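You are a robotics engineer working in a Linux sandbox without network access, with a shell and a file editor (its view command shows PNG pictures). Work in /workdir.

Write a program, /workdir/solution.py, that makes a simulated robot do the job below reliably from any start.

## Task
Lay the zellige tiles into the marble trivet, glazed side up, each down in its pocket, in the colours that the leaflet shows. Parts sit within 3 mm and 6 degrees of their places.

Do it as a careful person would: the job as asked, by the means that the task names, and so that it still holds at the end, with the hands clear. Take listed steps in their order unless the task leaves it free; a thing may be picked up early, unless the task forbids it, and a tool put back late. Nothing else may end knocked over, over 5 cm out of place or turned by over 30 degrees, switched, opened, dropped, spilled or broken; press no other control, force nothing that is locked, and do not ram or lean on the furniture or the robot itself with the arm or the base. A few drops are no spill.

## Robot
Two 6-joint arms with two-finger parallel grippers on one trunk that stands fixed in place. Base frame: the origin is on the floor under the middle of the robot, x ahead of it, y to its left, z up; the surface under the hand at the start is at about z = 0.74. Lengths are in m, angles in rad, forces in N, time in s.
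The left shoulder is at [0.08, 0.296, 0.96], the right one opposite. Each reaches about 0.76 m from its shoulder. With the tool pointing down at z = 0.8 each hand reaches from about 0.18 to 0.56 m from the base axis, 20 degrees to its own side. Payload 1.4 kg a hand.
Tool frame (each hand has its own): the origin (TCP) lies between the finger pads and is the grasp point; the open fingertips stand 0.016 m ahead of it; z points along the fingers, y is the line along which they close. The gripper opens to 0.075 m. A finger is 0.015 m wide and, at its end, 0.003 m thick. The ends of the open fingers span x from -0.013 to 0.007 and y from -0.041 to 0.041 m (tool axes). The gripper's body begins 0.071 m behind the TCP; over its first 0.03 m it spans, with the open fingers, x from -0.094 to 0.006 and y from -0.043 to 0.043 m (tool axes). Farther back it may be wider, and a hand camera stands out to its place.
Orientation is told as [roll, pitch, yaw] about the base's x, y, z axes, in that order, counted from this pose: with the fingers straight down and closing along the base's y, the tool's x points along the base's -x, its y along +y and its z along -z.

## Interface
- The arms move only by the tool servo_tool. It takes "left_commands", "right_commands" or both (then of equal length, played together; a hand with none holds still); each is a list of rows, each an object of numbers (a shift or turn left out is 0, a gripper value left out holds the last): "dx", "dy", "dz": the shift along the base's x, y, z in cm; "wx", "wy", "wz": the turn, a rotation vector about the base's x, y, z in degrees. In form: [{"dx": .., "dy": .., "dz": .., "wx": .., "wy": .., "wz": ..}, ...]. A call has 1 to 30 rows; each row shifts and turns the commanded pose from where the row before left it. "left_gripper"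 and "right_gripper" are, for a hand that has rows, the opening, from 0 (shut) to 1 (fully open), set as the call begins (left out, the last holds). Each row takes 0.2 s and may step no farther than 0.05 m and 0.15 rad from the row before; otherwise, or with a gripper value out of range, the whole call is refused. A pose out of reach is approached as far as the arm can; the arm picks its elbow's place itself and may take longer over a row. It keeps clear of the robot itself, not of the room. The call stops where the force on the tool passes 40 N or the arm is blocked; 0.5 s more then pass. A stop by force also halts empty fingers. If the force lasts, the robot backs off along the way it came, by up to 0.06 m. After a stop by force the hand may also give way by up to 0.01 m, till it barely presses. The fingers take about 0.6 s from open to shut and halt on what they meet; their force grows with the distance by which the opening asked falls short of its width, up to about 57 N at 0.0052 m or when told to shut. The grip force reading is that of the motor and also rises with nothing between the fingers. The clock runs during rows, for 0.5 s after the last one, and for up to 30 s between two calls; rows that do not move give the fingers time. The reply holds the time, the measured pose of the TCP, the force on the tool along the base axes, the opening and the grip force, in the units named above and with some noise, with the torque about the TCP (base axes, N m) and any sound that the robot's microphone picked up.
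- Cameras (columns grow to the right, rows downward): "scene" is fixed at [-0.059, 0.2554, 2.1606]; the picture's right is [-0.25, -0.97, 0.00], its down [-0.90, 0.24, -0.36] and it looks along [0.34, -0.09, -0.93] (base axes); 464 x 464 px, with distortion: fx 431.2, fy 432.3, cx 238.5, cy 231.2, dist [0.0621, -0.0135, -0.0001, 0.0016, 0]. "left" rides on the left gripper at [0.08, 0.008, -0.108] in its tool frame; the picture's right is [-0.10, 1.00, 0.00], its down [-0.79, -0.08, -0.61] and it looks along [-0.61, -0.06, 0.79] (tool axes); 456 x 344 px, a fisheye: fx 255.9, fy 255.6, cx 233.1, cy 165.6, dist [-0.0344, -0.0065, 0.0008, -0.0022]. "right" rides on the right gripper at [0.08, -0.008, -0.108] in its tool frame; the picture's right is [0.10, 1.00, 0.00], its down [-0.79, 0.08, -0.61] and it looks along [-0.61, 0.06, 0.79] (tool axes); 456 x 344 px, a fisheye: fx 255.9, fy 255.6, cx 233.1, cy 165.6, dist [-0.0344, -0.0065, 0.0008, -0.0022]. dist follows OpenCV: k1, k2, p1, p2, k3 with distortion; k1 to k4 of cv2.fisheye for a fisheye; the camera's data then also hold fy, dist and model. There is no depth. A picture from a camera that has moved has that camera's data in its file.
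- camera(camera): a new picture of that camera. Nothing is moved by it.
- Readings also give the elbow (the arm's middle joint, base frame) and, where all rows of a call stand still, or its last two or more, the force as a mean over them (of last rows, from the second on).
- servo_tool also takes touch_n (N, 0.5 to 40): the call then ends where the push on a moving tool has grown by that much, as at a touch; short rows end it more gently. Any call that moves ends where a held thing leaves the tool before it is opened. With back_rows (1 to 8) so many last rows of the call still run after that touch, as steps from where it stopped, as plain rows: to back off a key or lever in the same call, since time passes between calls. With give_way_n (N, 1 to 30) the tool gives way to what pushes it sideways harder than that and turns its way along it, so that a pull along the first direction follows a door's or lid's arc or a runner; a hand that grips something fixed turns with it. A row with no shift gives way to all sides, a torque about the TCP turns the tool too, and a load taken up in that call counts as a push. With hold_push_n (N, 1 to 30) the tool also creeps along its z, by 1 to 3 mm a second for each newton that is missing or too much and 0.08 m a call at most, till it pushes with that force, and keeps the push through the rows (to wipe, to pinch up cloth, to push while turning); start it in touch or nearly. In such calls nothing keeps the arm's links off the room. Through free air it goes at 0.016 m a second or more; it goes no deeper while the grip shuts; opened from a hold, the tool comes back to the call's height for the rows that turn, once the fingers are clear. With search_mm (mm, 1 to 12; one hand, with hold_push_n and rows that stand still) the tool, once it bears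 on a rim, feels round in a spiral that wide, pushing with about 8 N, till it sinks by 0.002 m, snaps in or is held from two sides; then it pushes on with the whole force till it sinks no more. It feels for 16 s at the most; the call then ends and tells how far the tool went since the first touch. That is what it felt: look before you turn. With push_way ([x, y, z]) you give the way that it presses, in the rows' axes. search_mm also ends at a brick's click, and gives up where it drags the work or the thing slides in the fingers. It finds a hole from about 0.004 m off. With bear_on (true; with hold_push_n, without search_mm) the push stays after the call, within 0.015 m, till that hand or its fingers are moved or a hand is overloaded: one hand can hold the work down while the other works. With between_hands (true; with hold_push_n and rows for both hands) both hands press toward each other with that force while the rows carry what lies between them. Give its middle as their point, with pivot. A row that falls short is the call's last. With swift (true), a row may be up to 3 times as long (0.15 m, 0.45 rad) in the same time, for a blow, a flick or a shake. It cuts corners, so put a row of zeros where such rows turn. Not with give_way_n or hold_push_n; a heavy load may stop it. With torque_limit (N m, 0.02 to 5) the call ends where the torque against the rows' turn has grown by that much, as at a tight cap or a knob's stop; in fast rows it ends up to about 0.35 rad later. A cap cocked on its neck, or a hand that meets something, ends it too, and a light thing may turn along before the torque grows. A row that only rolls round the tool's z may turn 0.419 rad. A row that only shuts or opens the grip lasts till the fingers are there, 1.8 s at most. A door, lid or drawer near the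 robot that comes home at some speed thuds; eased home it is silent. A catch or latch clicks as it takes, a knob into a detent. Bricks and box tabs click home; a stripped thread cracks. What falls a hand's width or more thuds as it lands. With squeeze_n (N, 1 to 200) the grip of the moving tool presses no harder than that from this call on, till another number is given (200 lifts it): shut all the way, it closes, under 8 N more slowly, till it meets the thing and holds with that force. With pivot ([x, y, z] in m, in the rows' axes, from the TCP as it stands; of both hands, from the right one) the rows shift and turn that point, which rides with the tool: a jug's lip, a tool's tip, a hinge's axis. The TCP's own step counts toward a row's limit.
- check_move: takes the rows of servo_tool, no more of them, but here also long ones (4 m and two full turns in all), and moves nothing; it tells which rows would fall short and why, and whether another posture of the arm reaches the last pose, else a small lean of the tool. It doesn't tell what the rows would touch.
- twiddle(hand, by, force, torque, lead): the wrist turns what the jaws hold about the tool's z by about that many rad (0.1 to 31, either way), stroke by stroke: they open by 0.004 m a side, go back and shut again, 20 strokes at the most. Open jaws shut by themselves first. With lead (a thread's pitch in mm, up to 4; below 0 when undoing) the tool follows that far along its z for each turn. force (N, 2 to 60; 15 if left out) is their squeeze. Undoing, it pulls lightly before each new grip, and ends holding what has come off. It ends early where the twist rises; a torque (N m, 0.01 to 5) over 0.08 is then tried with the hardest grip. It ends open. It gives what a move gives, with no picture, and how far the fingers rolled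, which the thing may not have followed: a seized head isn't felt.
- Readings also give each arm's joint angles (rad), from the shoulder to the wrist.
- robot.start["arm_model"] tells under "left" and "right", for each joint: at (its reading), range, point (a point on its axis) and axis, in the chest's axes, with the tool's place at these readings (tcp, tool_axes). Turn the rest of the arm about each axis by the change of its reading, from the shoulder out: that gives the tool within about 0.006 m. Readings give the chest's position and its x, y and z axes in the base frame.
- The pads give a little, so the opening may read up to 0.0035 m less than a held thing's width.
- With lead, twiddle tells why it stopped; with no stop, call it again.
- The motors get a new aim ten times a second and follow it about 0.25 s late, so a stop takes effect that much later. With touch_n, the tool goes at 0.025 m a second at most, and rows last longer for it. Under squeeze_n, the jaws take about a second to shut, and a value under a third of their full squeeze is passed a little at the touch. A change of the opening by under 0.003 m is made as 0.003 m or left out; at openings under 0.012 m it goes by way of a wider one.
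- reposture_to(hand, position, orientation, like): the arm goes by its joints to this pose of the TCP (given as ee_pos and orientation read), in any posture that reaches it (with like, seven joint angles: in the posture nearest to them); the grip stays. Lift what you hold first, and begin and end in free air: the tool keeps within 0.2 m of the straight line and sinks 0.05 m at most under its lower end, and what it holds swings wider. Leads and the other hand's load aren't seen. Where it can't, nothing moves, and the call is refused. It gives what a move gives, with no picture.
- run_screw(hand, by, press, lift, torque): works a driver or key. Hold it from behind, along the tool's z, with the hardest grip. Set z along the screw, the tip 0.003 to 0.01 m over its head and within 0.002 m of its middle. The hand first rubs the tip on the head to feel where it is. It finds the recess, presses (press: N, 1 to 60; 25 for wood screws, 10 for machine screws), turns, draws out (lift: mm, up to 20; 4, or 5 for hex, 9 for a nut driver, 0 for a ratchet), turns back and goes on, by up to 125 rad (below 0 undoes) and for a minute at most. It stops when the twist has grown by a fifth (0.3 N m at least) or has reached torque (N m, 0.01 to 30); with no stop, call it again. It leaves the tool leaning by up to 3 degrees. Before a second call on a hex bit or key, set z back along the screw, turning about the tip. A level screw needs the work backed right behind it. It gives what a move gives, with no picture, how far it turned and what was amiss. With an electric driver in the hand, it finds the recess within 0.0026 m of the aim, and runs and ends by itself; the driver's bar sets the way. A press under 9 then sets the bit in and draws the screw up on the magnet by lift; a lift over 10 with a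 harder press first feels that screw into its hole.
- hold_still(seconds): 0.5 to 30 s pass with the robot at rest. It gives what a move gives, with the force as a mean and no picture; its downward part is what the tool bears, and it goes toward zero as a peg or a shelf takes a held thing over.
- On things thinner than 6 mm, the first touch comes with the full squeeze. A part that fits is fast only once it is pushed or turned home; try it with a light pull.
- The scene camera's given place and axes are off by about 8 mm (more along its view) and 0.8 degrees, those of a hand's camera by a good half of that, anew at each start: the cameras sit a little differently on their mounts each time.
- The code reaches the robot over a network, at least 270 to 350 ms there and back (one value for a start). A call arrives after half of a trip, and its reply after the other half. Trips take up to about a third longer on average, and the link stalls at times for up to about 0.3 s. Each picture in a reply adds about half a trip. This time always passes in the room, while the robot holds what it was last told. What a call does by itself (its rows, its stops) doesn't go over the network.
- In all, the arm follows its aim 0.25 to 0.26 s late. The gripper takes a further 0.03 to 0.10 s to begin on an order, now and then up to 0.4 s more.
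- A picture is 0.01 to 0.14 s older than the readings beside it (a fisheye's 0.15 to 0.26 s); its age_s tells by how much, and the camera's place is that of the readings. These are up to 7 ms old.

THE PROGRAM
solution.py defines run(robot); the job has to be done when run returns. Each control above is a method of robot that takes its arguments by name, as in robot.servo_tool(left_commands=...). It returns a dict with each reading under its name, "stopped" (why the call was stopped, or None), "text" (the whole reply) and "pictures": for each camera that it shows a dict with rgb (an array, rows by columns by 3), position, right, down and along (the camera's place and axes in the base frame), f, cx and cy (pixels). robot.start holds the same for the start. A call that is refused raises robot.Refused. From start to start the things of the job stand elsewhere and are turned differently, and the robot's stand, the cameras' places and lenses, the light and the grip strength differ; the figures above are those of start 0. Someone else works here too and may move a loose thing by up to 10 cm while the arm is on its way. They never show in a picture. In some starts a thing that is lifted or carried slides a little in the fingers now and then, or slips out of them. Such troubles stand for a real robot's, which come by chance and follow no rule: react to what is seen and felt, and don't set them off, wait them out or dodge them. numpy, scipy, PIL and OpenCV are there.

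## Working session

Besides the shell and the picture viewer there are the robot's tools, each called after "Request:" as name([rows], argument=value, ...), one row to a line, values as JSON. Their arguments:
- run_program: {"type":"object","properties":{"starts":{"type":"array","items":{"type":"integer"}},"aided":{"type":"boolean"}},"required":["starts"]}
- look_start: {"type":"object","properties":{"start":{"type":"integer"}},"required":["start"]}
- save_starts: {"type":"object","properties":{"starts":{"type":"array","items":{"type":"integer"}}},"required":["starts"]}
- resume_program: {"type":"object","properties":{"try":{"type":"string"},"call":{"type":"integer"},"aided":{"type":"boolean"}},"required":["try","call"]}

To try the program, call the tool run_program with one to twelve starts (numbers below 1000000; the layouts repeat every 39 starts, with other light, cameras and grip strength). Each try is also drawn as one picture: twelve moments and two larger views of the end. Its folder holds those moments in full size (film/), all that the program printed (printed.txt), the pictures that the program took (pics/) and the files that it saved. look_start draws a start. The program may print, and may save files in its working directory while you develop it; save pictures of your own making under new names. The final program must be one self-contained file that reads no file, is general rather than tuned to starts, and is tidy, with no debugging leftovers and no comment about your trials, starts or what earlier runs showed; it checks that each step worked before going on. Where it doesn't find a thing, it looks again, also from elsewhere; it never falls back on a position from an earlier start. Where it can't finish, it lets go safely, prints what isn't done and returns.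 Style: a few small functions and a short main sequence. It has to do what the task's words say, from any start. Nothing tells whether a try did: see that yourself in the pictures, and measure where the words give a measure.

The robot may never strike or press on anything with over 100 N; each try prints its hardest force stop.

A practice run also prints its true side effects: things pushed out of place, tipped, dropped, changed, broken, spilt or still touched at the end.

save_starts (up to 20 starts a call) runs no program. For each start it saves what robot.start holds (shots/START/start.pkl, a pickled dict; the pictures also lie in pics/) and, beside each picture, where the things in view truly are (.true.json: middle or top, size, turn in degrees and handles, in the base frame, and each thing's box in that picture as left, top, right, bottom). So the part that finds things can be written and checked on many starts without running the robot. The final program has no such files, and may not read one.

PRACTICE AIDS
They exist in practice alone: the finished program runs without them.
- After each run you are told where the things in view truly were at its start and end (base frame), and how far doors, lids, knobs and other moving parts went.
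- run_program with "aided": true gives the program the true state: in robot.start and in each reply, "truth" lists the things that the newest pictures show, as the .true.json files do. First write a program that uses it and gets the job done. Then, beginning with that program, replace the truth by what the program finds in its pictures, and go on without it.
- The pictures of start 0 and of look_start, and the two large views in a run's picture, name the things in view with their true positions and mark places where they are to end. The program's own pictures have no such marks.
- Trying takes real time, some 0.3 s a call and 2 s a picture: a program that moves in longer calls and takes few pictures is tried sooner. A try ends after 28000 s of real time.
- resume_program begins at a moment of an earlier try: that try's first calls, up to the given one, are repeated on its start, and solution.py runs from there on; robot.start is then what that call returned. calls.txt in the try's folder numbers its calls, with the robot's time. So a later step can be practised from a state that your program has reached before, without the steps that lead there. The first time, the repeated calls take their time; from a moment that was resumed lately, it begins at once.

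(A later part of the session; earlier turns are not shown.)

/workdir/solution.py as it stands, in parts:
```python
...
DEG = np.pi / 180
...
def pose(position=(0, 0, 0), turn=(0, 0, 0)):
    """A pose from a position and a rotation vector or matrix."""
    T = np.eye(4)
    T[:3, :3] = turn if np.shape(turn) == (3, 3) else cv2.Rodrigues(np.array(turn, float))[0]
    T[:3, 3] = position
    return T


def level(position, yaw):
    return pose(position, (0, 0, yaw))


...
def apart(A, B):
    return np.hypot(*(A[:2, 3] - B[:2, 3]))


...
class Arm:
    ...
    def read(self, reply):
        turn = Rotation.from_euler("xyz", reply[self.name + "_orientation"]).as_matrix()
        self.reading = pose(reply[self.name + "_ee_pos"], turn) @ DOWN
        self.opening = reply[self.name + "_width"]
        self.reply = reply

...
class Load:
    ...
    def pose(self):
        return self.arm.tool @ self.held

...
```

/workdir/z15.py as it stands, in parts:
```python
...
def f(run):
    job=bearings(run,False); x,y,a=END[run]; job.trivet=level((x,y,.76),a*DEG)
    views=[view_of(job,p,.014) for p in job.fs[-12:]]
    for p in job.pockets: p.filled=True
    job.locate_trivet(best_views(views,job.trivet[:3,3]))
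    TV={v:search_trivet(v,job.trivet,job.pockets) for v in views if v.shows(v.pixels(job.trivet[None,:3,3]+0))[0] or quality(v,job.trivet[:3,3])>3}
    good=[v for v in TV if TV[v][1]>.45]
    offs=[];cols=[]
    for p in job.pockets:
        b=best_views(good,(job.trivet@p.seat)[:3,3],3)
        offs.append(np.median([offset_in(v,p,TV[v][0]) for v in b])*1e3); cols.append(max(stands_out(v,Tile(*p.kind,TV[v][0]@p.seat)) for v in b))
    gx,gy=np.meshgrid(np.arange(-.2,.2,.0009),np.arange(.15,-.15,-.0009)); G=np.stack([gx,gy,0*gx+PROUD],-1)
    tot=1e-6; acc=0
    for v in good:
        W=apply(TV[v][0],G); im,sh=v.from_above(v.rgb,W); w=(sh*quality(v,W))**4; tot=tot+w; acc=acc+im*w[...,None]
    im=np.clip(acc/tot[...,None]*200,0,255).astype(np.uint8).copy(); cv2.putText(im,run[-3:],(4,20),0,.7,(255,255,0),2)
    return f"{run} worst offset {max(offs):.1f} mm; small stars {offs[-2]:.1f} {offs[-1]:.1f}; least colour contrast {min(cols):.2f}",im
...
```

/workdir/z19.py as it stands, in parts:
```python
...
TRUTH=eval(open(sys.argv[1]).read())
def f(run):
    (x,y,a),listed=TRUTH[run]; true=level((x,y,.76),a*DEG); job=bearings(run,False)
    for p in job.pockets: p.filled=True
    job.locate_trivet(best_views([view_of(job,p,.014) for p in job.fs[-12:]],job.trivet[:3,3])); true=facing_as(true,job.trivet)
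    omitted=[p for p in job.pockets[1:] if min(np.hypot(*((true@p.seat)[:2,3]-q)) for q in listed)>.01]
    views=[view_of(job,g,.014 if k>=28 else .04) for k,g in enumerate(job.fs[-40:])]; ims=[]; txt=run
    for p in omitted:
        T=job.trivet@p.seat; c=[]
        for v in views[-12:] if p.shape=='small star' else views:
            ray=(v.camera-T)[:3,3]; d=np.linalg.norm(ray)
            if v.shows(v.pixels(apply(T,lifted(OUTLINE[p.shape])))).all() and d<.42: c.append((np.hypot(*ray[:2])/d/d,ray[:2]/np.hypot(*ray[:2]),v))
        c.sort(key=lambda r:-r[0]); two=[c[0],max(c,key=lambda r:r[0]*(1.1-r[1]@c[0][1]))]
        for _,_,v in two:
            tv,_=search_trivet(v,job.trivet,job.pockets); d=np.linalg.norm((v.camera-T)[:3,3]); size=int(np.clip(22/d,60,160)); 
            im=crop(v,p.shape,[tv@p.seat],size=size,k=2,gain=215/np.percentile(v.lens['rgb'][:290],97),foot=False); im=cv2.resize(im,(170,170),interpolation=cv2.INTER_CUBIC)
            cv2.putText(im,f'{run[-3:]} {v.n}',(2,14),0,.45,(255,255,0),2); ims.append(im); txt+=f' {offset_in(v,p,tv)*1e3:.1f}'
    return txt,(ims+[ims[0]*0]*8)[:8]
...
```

Request:
run_program(starts=[194,196,206,210,184], aided=false)

```text
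start 194: the program ran to its end; ended at 1716 s after 714 calls; force stops 0; side effects: none; picture: runs/042_start194/film.png
truly, at the start (base frame, m): marble trivet middle [0.51, 0.13, 0.75], turned -78.0 degrees; large star tile middle [0.222, 0.452, 0.748], turned -102.0 degrees; petal tile middle [0.354, 0.575, 0.754], turned 167.0 degrees; diamond tile middle [0.439, 0.516, 0.756], turned 147.0 degrees; petal tile middle [0.533, 0.6, 0.756], turned -90.0 degrees; diamond tile middle [0.533, -0.24, 0.756], turned -87.0 degrees; petal tile middle [0.353, 0.405, 0.754], turned -46.0 degrees; diamond tile middle [0.465, -0.14, 0.756], turned -87.0 degrees; petal tile middle [0.516, 0.407, 0.756], turned 80.0 degrees; diamond tile middle [0.474, 0.608, 0.756], turned 91.0 degrees; petal tile middle [0.465, -0.24, 0.756], turned -93.0 degrees; diamond tile middle [0.465, -0.34, 0.756], turned -90.0 degrees; petal tile middle [0.533, -0.14, 0.756], turned -90.0 degrees; diamond tile middle [0.434, 0.394, 0.756], turned -22.0 degrees; petal tile middle [0.291, -0.168, 0.748], turned -70.0 degrees; diamond tile middle [0.533, 0.5, 0.756], turned -87.0 degrees
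truly, at the end (base frame, m): marble trivet middle [0.51, 0.13, 0.75], turned -78.0 degrees; large star tile middle [0.51, 0.13, 0.761], turned 101.0 degrees; petal tile middle [0.546, 0.077, 0.761], turned 125.0 degrees; diamond tile middle [0.489, 0.226, 0.761], turned 102.0 degrees; petal tile middle [0.574, 0.119, 0.761], turned 169.0 degrees; diamond tile middle [0.593, 0.077, 0.761], turned -33.0 degrees; petal tile middle [0.474, 0.183, 0.761], turned -54.0 degrees; diamond tile middle [0.53, 0.034, 0.761], turned -78.0 degrees; petal tile middle [0.521, 0.192, 0.761], turned -100.0 degrees; diamond tile middle [0.564, 0.213, 0.761], turned 57.0 degrees; petal tile middle [0.458, 0.094, 0.761], turned -146.0 degrees; diamond tile middle [0.413, 0.11, 0.761], turned 12.0 degrees; petal tile middle [0.498, 0.068, 0.761], turned -101.0 degrees; diamond tile middle [0.428, 0.183, 0.761], turned -33.0 degrees; petal tile middle [0.564, 0.166, 0.761], turned 35.0 degrees; diamond tile middle [0.608, 0.151, 0.761], turned -168.0 degrees
Looking again: left hand out of reach, approached as far as the arm can: row 14 (row 14: the arm would meet the robot's body; short by 0.007 m and 0.0 rad)
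Looking again: the yellow diamond is not where it seemed to be
Not laid: nothing

start 196: the program ran to its end; ended at 1917 s after 820 calls; force stops 0; side effects: none; picture: runs/042_start196/film.png
truly, at the start (base frame, m): marble trivet middle [0.56, 0.08, 0.75], turned -78.0 degrees; large star tile middle [0.515, 0.45, 0.756], turned -93.0 degrees; petal tile middle [0.404, 0.51, 0.754], turned -57.0 degrees; diamond tile middle [0.313, 0.426, 0.748], turned -68.0 degrees; petal tile middle [0.583, 0.55, 0.756], turned -90.0 degrees; diamond tile middle [0.583, -0.29, 0.756], turned -87.0 degrees; petal tile middle [0.503, 0.348, 0.756], turned -61.0 degrees; diamond tile middle [0.515, -0.19, 0.756], turned -87.0 degrees; petal tile middle [0.583, 0.35, 0.756], turned -93.0 degrees; diamond tile middle [0.515, 0.55, 0.756], turned -87.0 degrees; petal tile middle [0.515, -0.29, 0.756], turned -93.0 degrees; diamond tile middle [0.515, -0.39, 0.756], turned -90.0 degrees; petal tile middle [0.583, -0.19, 0.756], turned -90.0 degrees; diamond tile middle [0.329, 0.332, 0.748], turned -94.0 degrees; petal tile middle [0.447, -0.242, 0.756], turned -90.0 degrees; diamond tile middle [0.583, 0.45, 0.756], turned -87.0 degrees
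truly, at the end (base frame, m): marble trivet middle [0.513, 0.077, 0.75], turned -91.0 degrees; large star tile middle [0.513, 0.077, 0.761], turned -136.0 degrees; petal tile middle [0.537, 0.016, 0.761], turned 112.0 degrees; diamond tile middle [0.515, 0.176, 0.761], turned -91.0 degrees; petal tile middle [0.572, 0.051, 0.761], turned 156.0 degrees; diamond tile middle [0.581, 0.006, 0.761], turned -46.0 degrees; petal tile middle [0.49, 0.137, 0.761], turned -68.0 degrees; diamond tile middle [0.512, -0.022, 0.761], turned -92.0 degrees; petal tile middle [0.539, 0.135, 0.761], turned 66.0 degrees; diamond tile middle [0.585, 0.146, 0.761], turned -136.0 degrees; petal tile middle [0.573, 0.1, 0.761], turned -159.0 degrees; diamond tile middle [0.415, 0.079, 0.761], turned -1.0 degrees; petal tile middle [0.488, 0.018, 0.761], turned -113.0 degrees; diamond tile middle [0.445, 0.148, 0.761], turned -46.0 degrees; petal tile middle [0.454, 0.053, 0.761], turned -159.0 degrees; diamond tile middle [0.613, 0.074, 0.761], turned 179.0 degrees
Looking again: the yellow diamond is not where it seemed to be
Looking again: the black diamond at 225 degrees does not lie in its pocket
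Not laid: nothing

start 206: the program ran to its end; ended at 2185 s after 896 calls; force stops 0; side effects: none; picture: runs/042_start206/film.png
truly, at the start (base frame, m): marble trivet middle [0.51, 0.03, 0.75], turned -78.0 degrees; large star tile middle [0.465, 0.4, 0.756], turned -93.0 degrees; petal tile middle [0.363, 0.492, 0.756], turned -180.0 degrees; diamond tile middle [0.348, 0.386, 0.752], turned -131.0 degrees; petal tile middle [0.533, 0.5, 0.756], turned -90.0 degrees; diamond tile middle [0.533, -0.34, 0.756], turned -87.0 degrees; petal tile middle [0.299, 0.306, 0.748], turned -152.0 degrees; diamond tile middle [0.465, -0.24, 0.756], turned -87.0 degrees; petal tile middle [0.533, 0.3, 0.756], turned -93.0 degrees; diamond tile middle [0.439, 0.493, 0.756], turned 75.0 degrees; petal tile middle [0.457, -0.32, 0.756], turned -59.0 degrees; diamond tile middle [0.468, -0.472, 0.756], turned 131.0 degrees; petal tile middle [0.533, -0.24, 0.756], turned -90.0 degrees; diamond tile middle [0.446, 0.282, 0.756], turned 25.0 degrees; petal tile middle [0.317, -0.248, 0.748], turned -51.0 degrees; diamond tile middle [0.533, 0.4, 0.756], turned -87.0 degrees
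truly, at the end (base frame, m): marble trivet middle [0.51, 0.03, 0.75], turned -78.0 degrees; large star tile middle [0.51, 0.029, 0.761], turned -168.0 degrees; petal tile middle [0.474, 0.082, 0.761], turned 124.0 degrees; diamond tile middle [0.607, 0.05, 0.761], turned -168.0 degrees; petal tile middle [0.573, 0.018, 0.761], turned 170.0 degrees; diamond tile middle [0.593, -0.024, 0.761], turned -33.0 degrees; petal tile middle [0.564, 0.066, 0.761], turned 35.0 degrees; diamond tile middle [0.531, -0.067, 0.761], turned -78.0 degrees; petal tile middle [0.522, 0.093, 0.761], turned 80.0 degrees; diamond tile middle [0.564, 0.113, 0.761], turned 57.0 degrees; petal tile middle [0.458, -0.006, 0.761], turned 34.0 degrees; diamond tile middle [0.414, 0.009, 0.761], turned -168.0 degrees; petal tile middle [0.447, 0.042, 0.761], turned 169.0 degrees; diamond tile middle [0.427, 0.084, 0.761], turned -33.0 degrees; petal tile middle [0.546, -0.023, 0.761], turned 125.0 degrees; diamond tile middle [0.49, 0.127, 0.761], turned -78.0 degrees
Looking again: stopped in row 1 (left hand): the held thing left the tool; the commanded pose is now the measured one
Looking again: the green petal is not where it seemed to be
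Looking again: stopped in row 4 (right hand): the held thing left the tool; the commanded pose is now the measured one
Looking again: stopped in row 4 (right hand): the held thing left the tool; the commanded pose is now the measured one
Not laid: nothing

start 210: the program ran to its end; ended at 1997 s after 835 calls; force stops 0; side effects: none; picture: runs/042_start210/film.png
truly, at the start (base frame, m): marble trivet middle [0.515, -0.087, 0.75], turned 169.0 degrees; large star tile middle [0.565, 0.3, 0.756], turned -93.0 degrees; petal tile middle [0.486, 0.348, 0.756], turned -52.0 degrees; diamond tile middle [0.346, 0.204, 0.748], turned -33.0 degrees; petal tile middle [0.633, 0.4, 0.756], turned -90.0 degrees; diamond tile middle [0.629, -0.464, 0.756], turned 8.0 degrees; petal tile middle [0.488, 0.249, 0.756], turned 95.0 degrees; diamond tile middle [0.565, -0.34, 0.756], turned -87.0 degrees; petal tile middle [0.485, 0.116, 0.748], turned 179.0 degrees; diamond tile middle [0.565, 0.4, 0.756], turned -87.0 degrees; petal tile middle [0.565, -0.44, 0.756], turned -93.0 degrees; diamond tile middle [0.565, -0.54, 0.756], turned -90.0 degrees; petal tile middle [0.633, -0.34, 0.756], turned -90.0 degrees; diamond tile middle [0.378, 0.32, 0.748], turned -160.0 degrees; petal tile middle [0.415, -0.378, 0.748], turned -123.0 degrees; diamond tile middle [0.633, 0.3, 0.756], turned -87.0 degrees
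truly, at the end (base frame, m): marble trivet middle [0.493, -0.087, 0.75], turned 168.0 degrees; large star tile middle [0.493, -0.087, 0.761], turned -100.0 degrees; petal tile middle [0.431, -0.099, 0.761], turned 10.0 degrees; diamond tile middle [0.396, -0.067, 0.761], turned -11.0 degrees; petal tile middle [0.546, -0.123, 0.761], turned -34.0 degrees; diamond tile middle [0.575, -0.033, 0.761], turned 33.0 degrees; petal tile middle [0.48, -0.025, 0.761], turned 101.0 degrees; diamond tile middle [0.473, -0.185, 0.761], turned -102.0 degrees; petal tile middle [0.441, -0.052, 0.761], turned 146.0 degrees; diamond tile middle [0.438, -0.004, 0.761], turned -56.0 degrees; petal tile middle [0.505, -0.15, 0.761], turned -79.0 degrees; diamond tile middle [0.589, -0.107, 0.761], turned -12.0 degrees; petal tile middle [0.457, -0.14, 0.761], turned 56.0 degrees; diamond tile middle [0.41, -0.141, 0.761], turned -146.0 degrees; petal tile middle [0.555, -0.075, 0.76], turned -169.0 degrees; diamond tile middle [0.513, 0.011, 0.761], turned -101.0 degrees
Looking again: the red large star is not where it seemed to be
Looking again: the right hand does not hold the green petal
Not laid: nothing

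start 184: the program ran to its end; ended at 1554 s after 667 calls; force stops 0; side effects: none; picture: runs/042_start184/film.png
truly, at the start (base frame, m): marble trivet middle [0.478, -0.075, 0.75], turned 4.0 degrees; large star tile middle [0.465, 0.3, 0.756], turned -93.0 degrees; petal tile middle [0.36, 0.364, 0.754], turned -90.0 degrees; diamond tile middle [0.3, 0.249, 0.748], turned -97.0 degrees; petal tile middle [0.533, 0.4, 0.756], turned -90.0 degrees; diamond tile middle [0.533, -0.44, 0.756], turned -87.0 degrees; petal tile middle [0.397, 0.2, 0.756], turned -87.0 degrees; diamond tile middle [0.48, -0.335, 0.756], turned 105.0 degrees; petal tile middle [0.533, 0.2, 0.756], turned -93.0 degrees; diamond tile middle [0.441, 0.395, 0.756], turned -177.0 degrees; petal tile middle [0.465, -0.44, 0.756], turned -93.0 degrees; diamond tile middle [0.456, -0.57, 0.756], turned 107.0 degrees; petal tile middle [0.533, -0.34, 0.756], turned -90.0 degrees; diamond tile middle [0.465, 0.2, 0.756], turned -90.0 degrees; petal tile middle [0.299, -0.375, 0.748], turned -3.0 degrees; diamond tile middle [0.486, 0.11, 0.748], turned -176.0 degrees
truly, at the end (base frame, m): marble trivet middle [0.478, -0.075, 0.75], turned 4.0 degrees; large star tile middle [0.478, -0.076, 0.761], turned -176.0 degrees; petal tile middle [0.449, -0.018, 0.761], turned 116.0 degrees; diamond tile middle [0.471, 0.023, 0.761], turned -85.0 degrees; petal tile middle [0.417, -0.055, 0.76], turned 161.0 degrees; diamond tile middle [0.412, -0.15, 0.761], turned 49.0 degrees; petal tile middle [0.507, -0.133, 0.761], turned -64.0 degrees; diamond tile middle [0.484, -0.173, 0.76], turned 93.0 degrees; petal tile middle [0.539, -0.096, 0.761], turned -18.0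 degrees; diamond tile middle [0.544, 0.0, 0.761], turned -131.0 degrees; petal tile middle [0.534, -0.047, 0.761], turned 26.0 degrees; diamond tile middle [0.379, -0.082, 0.761], turned -176.0 degrees; petal tile middle [0.457, -0.136, 0.761], turned -109.0 degrees; diamond tile middle [0.404, -0.01, 0.761], turned -41.0 degrees; petal tile middle [0.421, -0.103, 0.761], turned 26.0 degrees; diamond tile middle [0.577, -0.069, 0.761], turned -176.0 degrees
Looking again: the yellow diamond is not where it seemed to be
Not laid: nothing
```

```bash
cd /workdir && cat > t42.txt <<'E'
{'042_start194':((.51,.13,-78),[(.546,.077),(.489,.226),(.574,.119),(.593,.077),(.474,.183),(.53,.034),(.521,.192),(.564,.213),(.458,.094),(.413,.11),(.498,.068),(.428,.183),(.564,.166),(.608,.151)]),
'042_start196':((.513,.077,-91),[(.537,.016),(.515,.176),(.572,.051),(.581,.006),(.49,.137),(.512,-.022),(.539,.135),(.585,.146),(.573,.1),(.415,.079),(.488,.018),(.445,.148),(.454,.053),(.613,.074)]),
'042_start206':((.51,.03,-78),[(.474,.082),(.607,.05),(.573,.018),(.593,-.024),(.564,.066),(.531,-.067),(.522,.093),(.564,.113),(.458,-.006),(.414,.009),(.447,.042),(.427,.084),(.546,-.023),(.49,.127)]),
'042_start210':((.493,-.087,168),[(.431,-.099),(.396,-.067),(.546,-.123),(.575,-.033),(.48,-.025),(.473,-.185),(.441,-.052),(.438,-.004),(.505,-.15),(.589,-.107),(.457,-.14),(.41,-.141),(.555,-.075),(.513,.011)]),
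'042_start184':((.478,-.075,4),[(.449,-.018),(.471,.023),(.417,-.055),(.412,-.15),(.507,-.133),(.484,-.173),(.539,-.096),(.544,0),(.534,-.047),(.379,-.082),(.457,-.136),(.404,-.01),(.421,-.103),(.577,-.069)])}
E
timeout 200 python3 z19.py t42.txt
python3 - <<'E'
s=open('z15.py').read()
a=s.index('END={'); b=s.index('def f(run)')
s=s[:a]+"END={k:v[0] for k,v in eval(open('t42.txt').read()).items()}\n"+s[b:]
s=s.replace("job.trivet=level((x,y,.76),a*DEG)","job.trivet=job.trivet if apart(job.trivet,pose((x,y,0)))<.018 else level((x,y,.76),a*DEG)")
open('z21.py','w').write(s)
E
timeout 200 python3 z21.py; python3 -c "
import cv2,numpy as np
a,b=cv2.imread('v/a.png'),cv2.imread('v/b.png'); a=cv2.resize(a,(b.shape[1],a.shape[0]*b.shape[1]//a.shape[1])); cv2.imwrite('v/c.png',np.vstack([b,a]))"; cmp solution.py old/final_v13.py && echo same
```

```text
042_start194 0.8 1.1 1.2 1.5 1.3 0.6 1.0 2.1
042_start196 1.8 0.8 0.6 1.0 0.7 0.7 1.7 1.2
042_start206 2.7 2.0 1.3 3.7 2.4 1.3 3.1 2.3
042_start210 0.6 1.9 2.7 4.8 0.7 0.5 0.8 1.8
042_start184 0.2 1.6 1.1 2.7 1.5 1.7 1.2 1.2
042_start194 worst offset 2.8 mm; small stars 1.1 2.1; least colour contrast 0.47
042_start196 worst offset 3.5 mm; small stars 0.8 1.0; least colour contrast 0.44
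042_start206 worst offset 3.4 mm; small stars 2.0 3.4; least colour contrast 0.65
042_start210 worst offset 2.3 mm; small stars 0.7 1.4; least colour contrast 0.69
042_start184 worst offset 2.3 mm; small stars 1.4 1.0; least colour contrast 0.44
same
```

View /workdir/v/c.png

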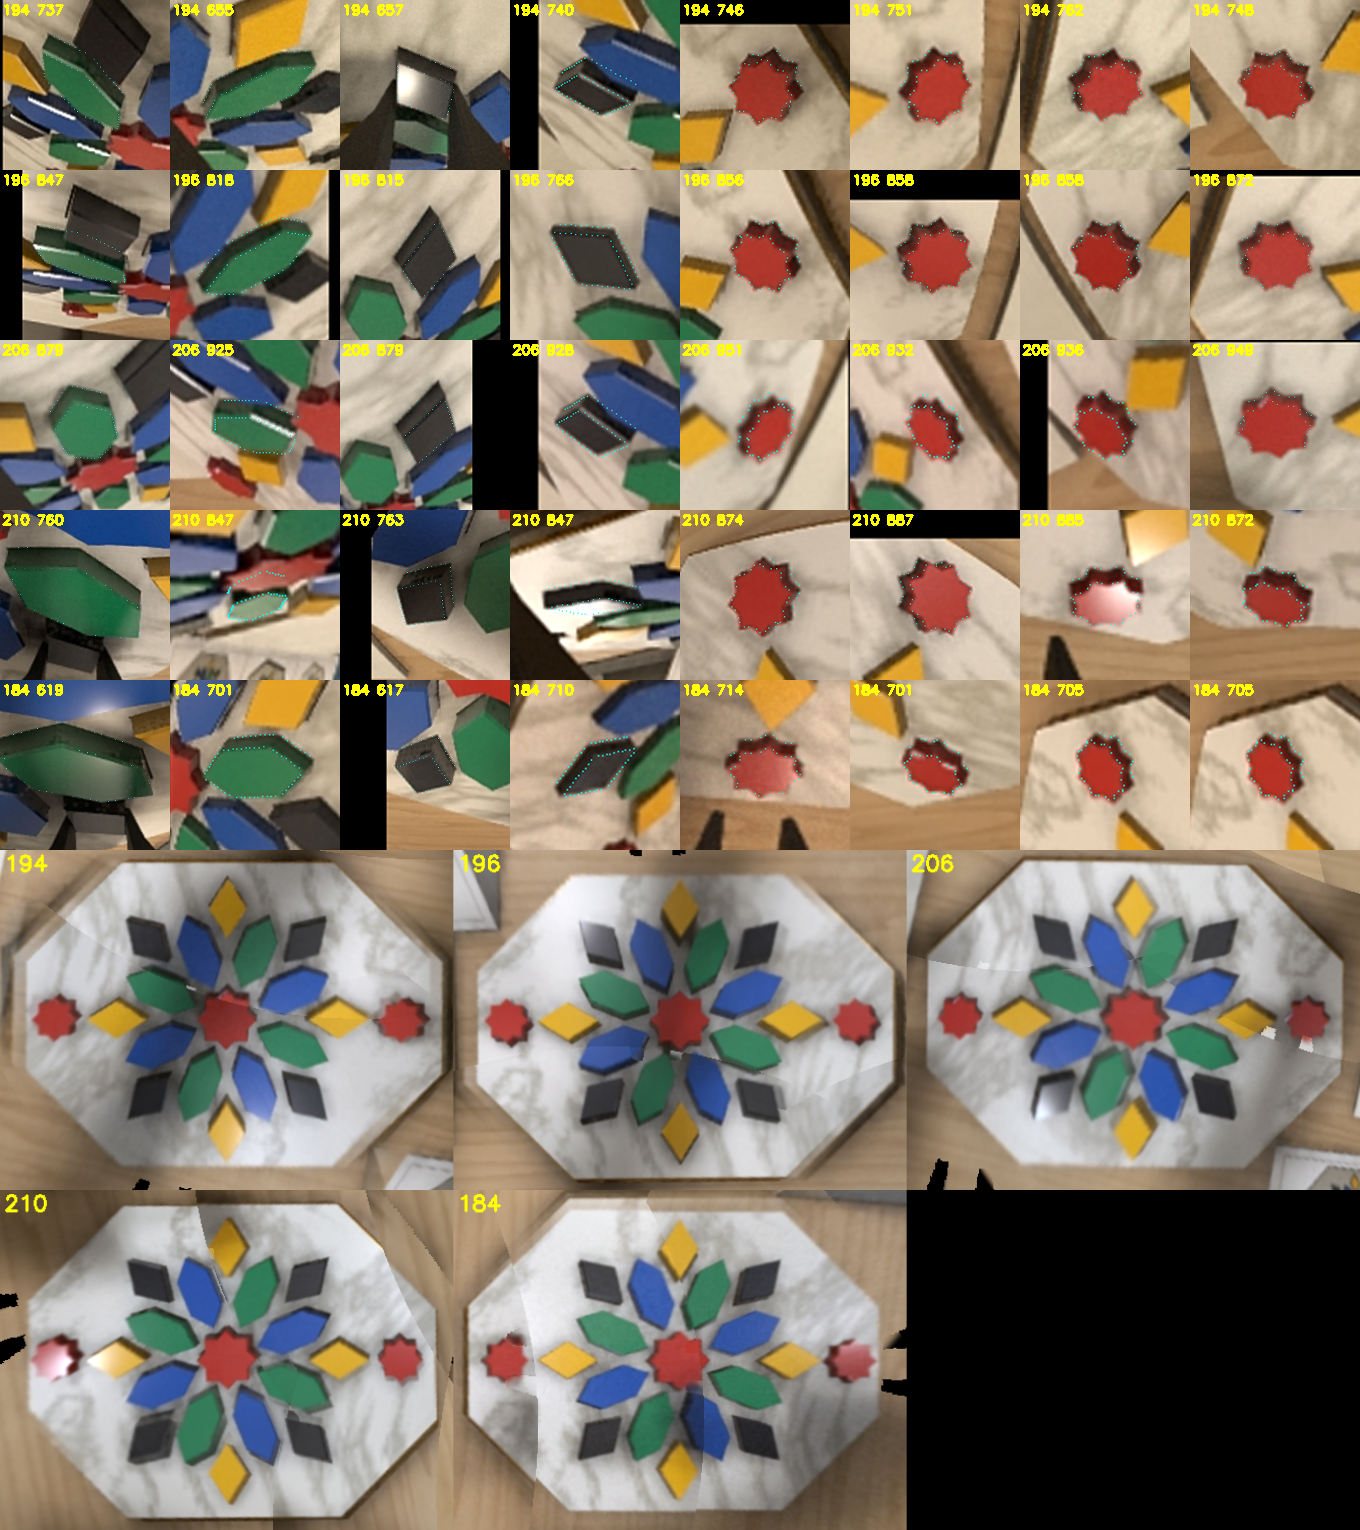

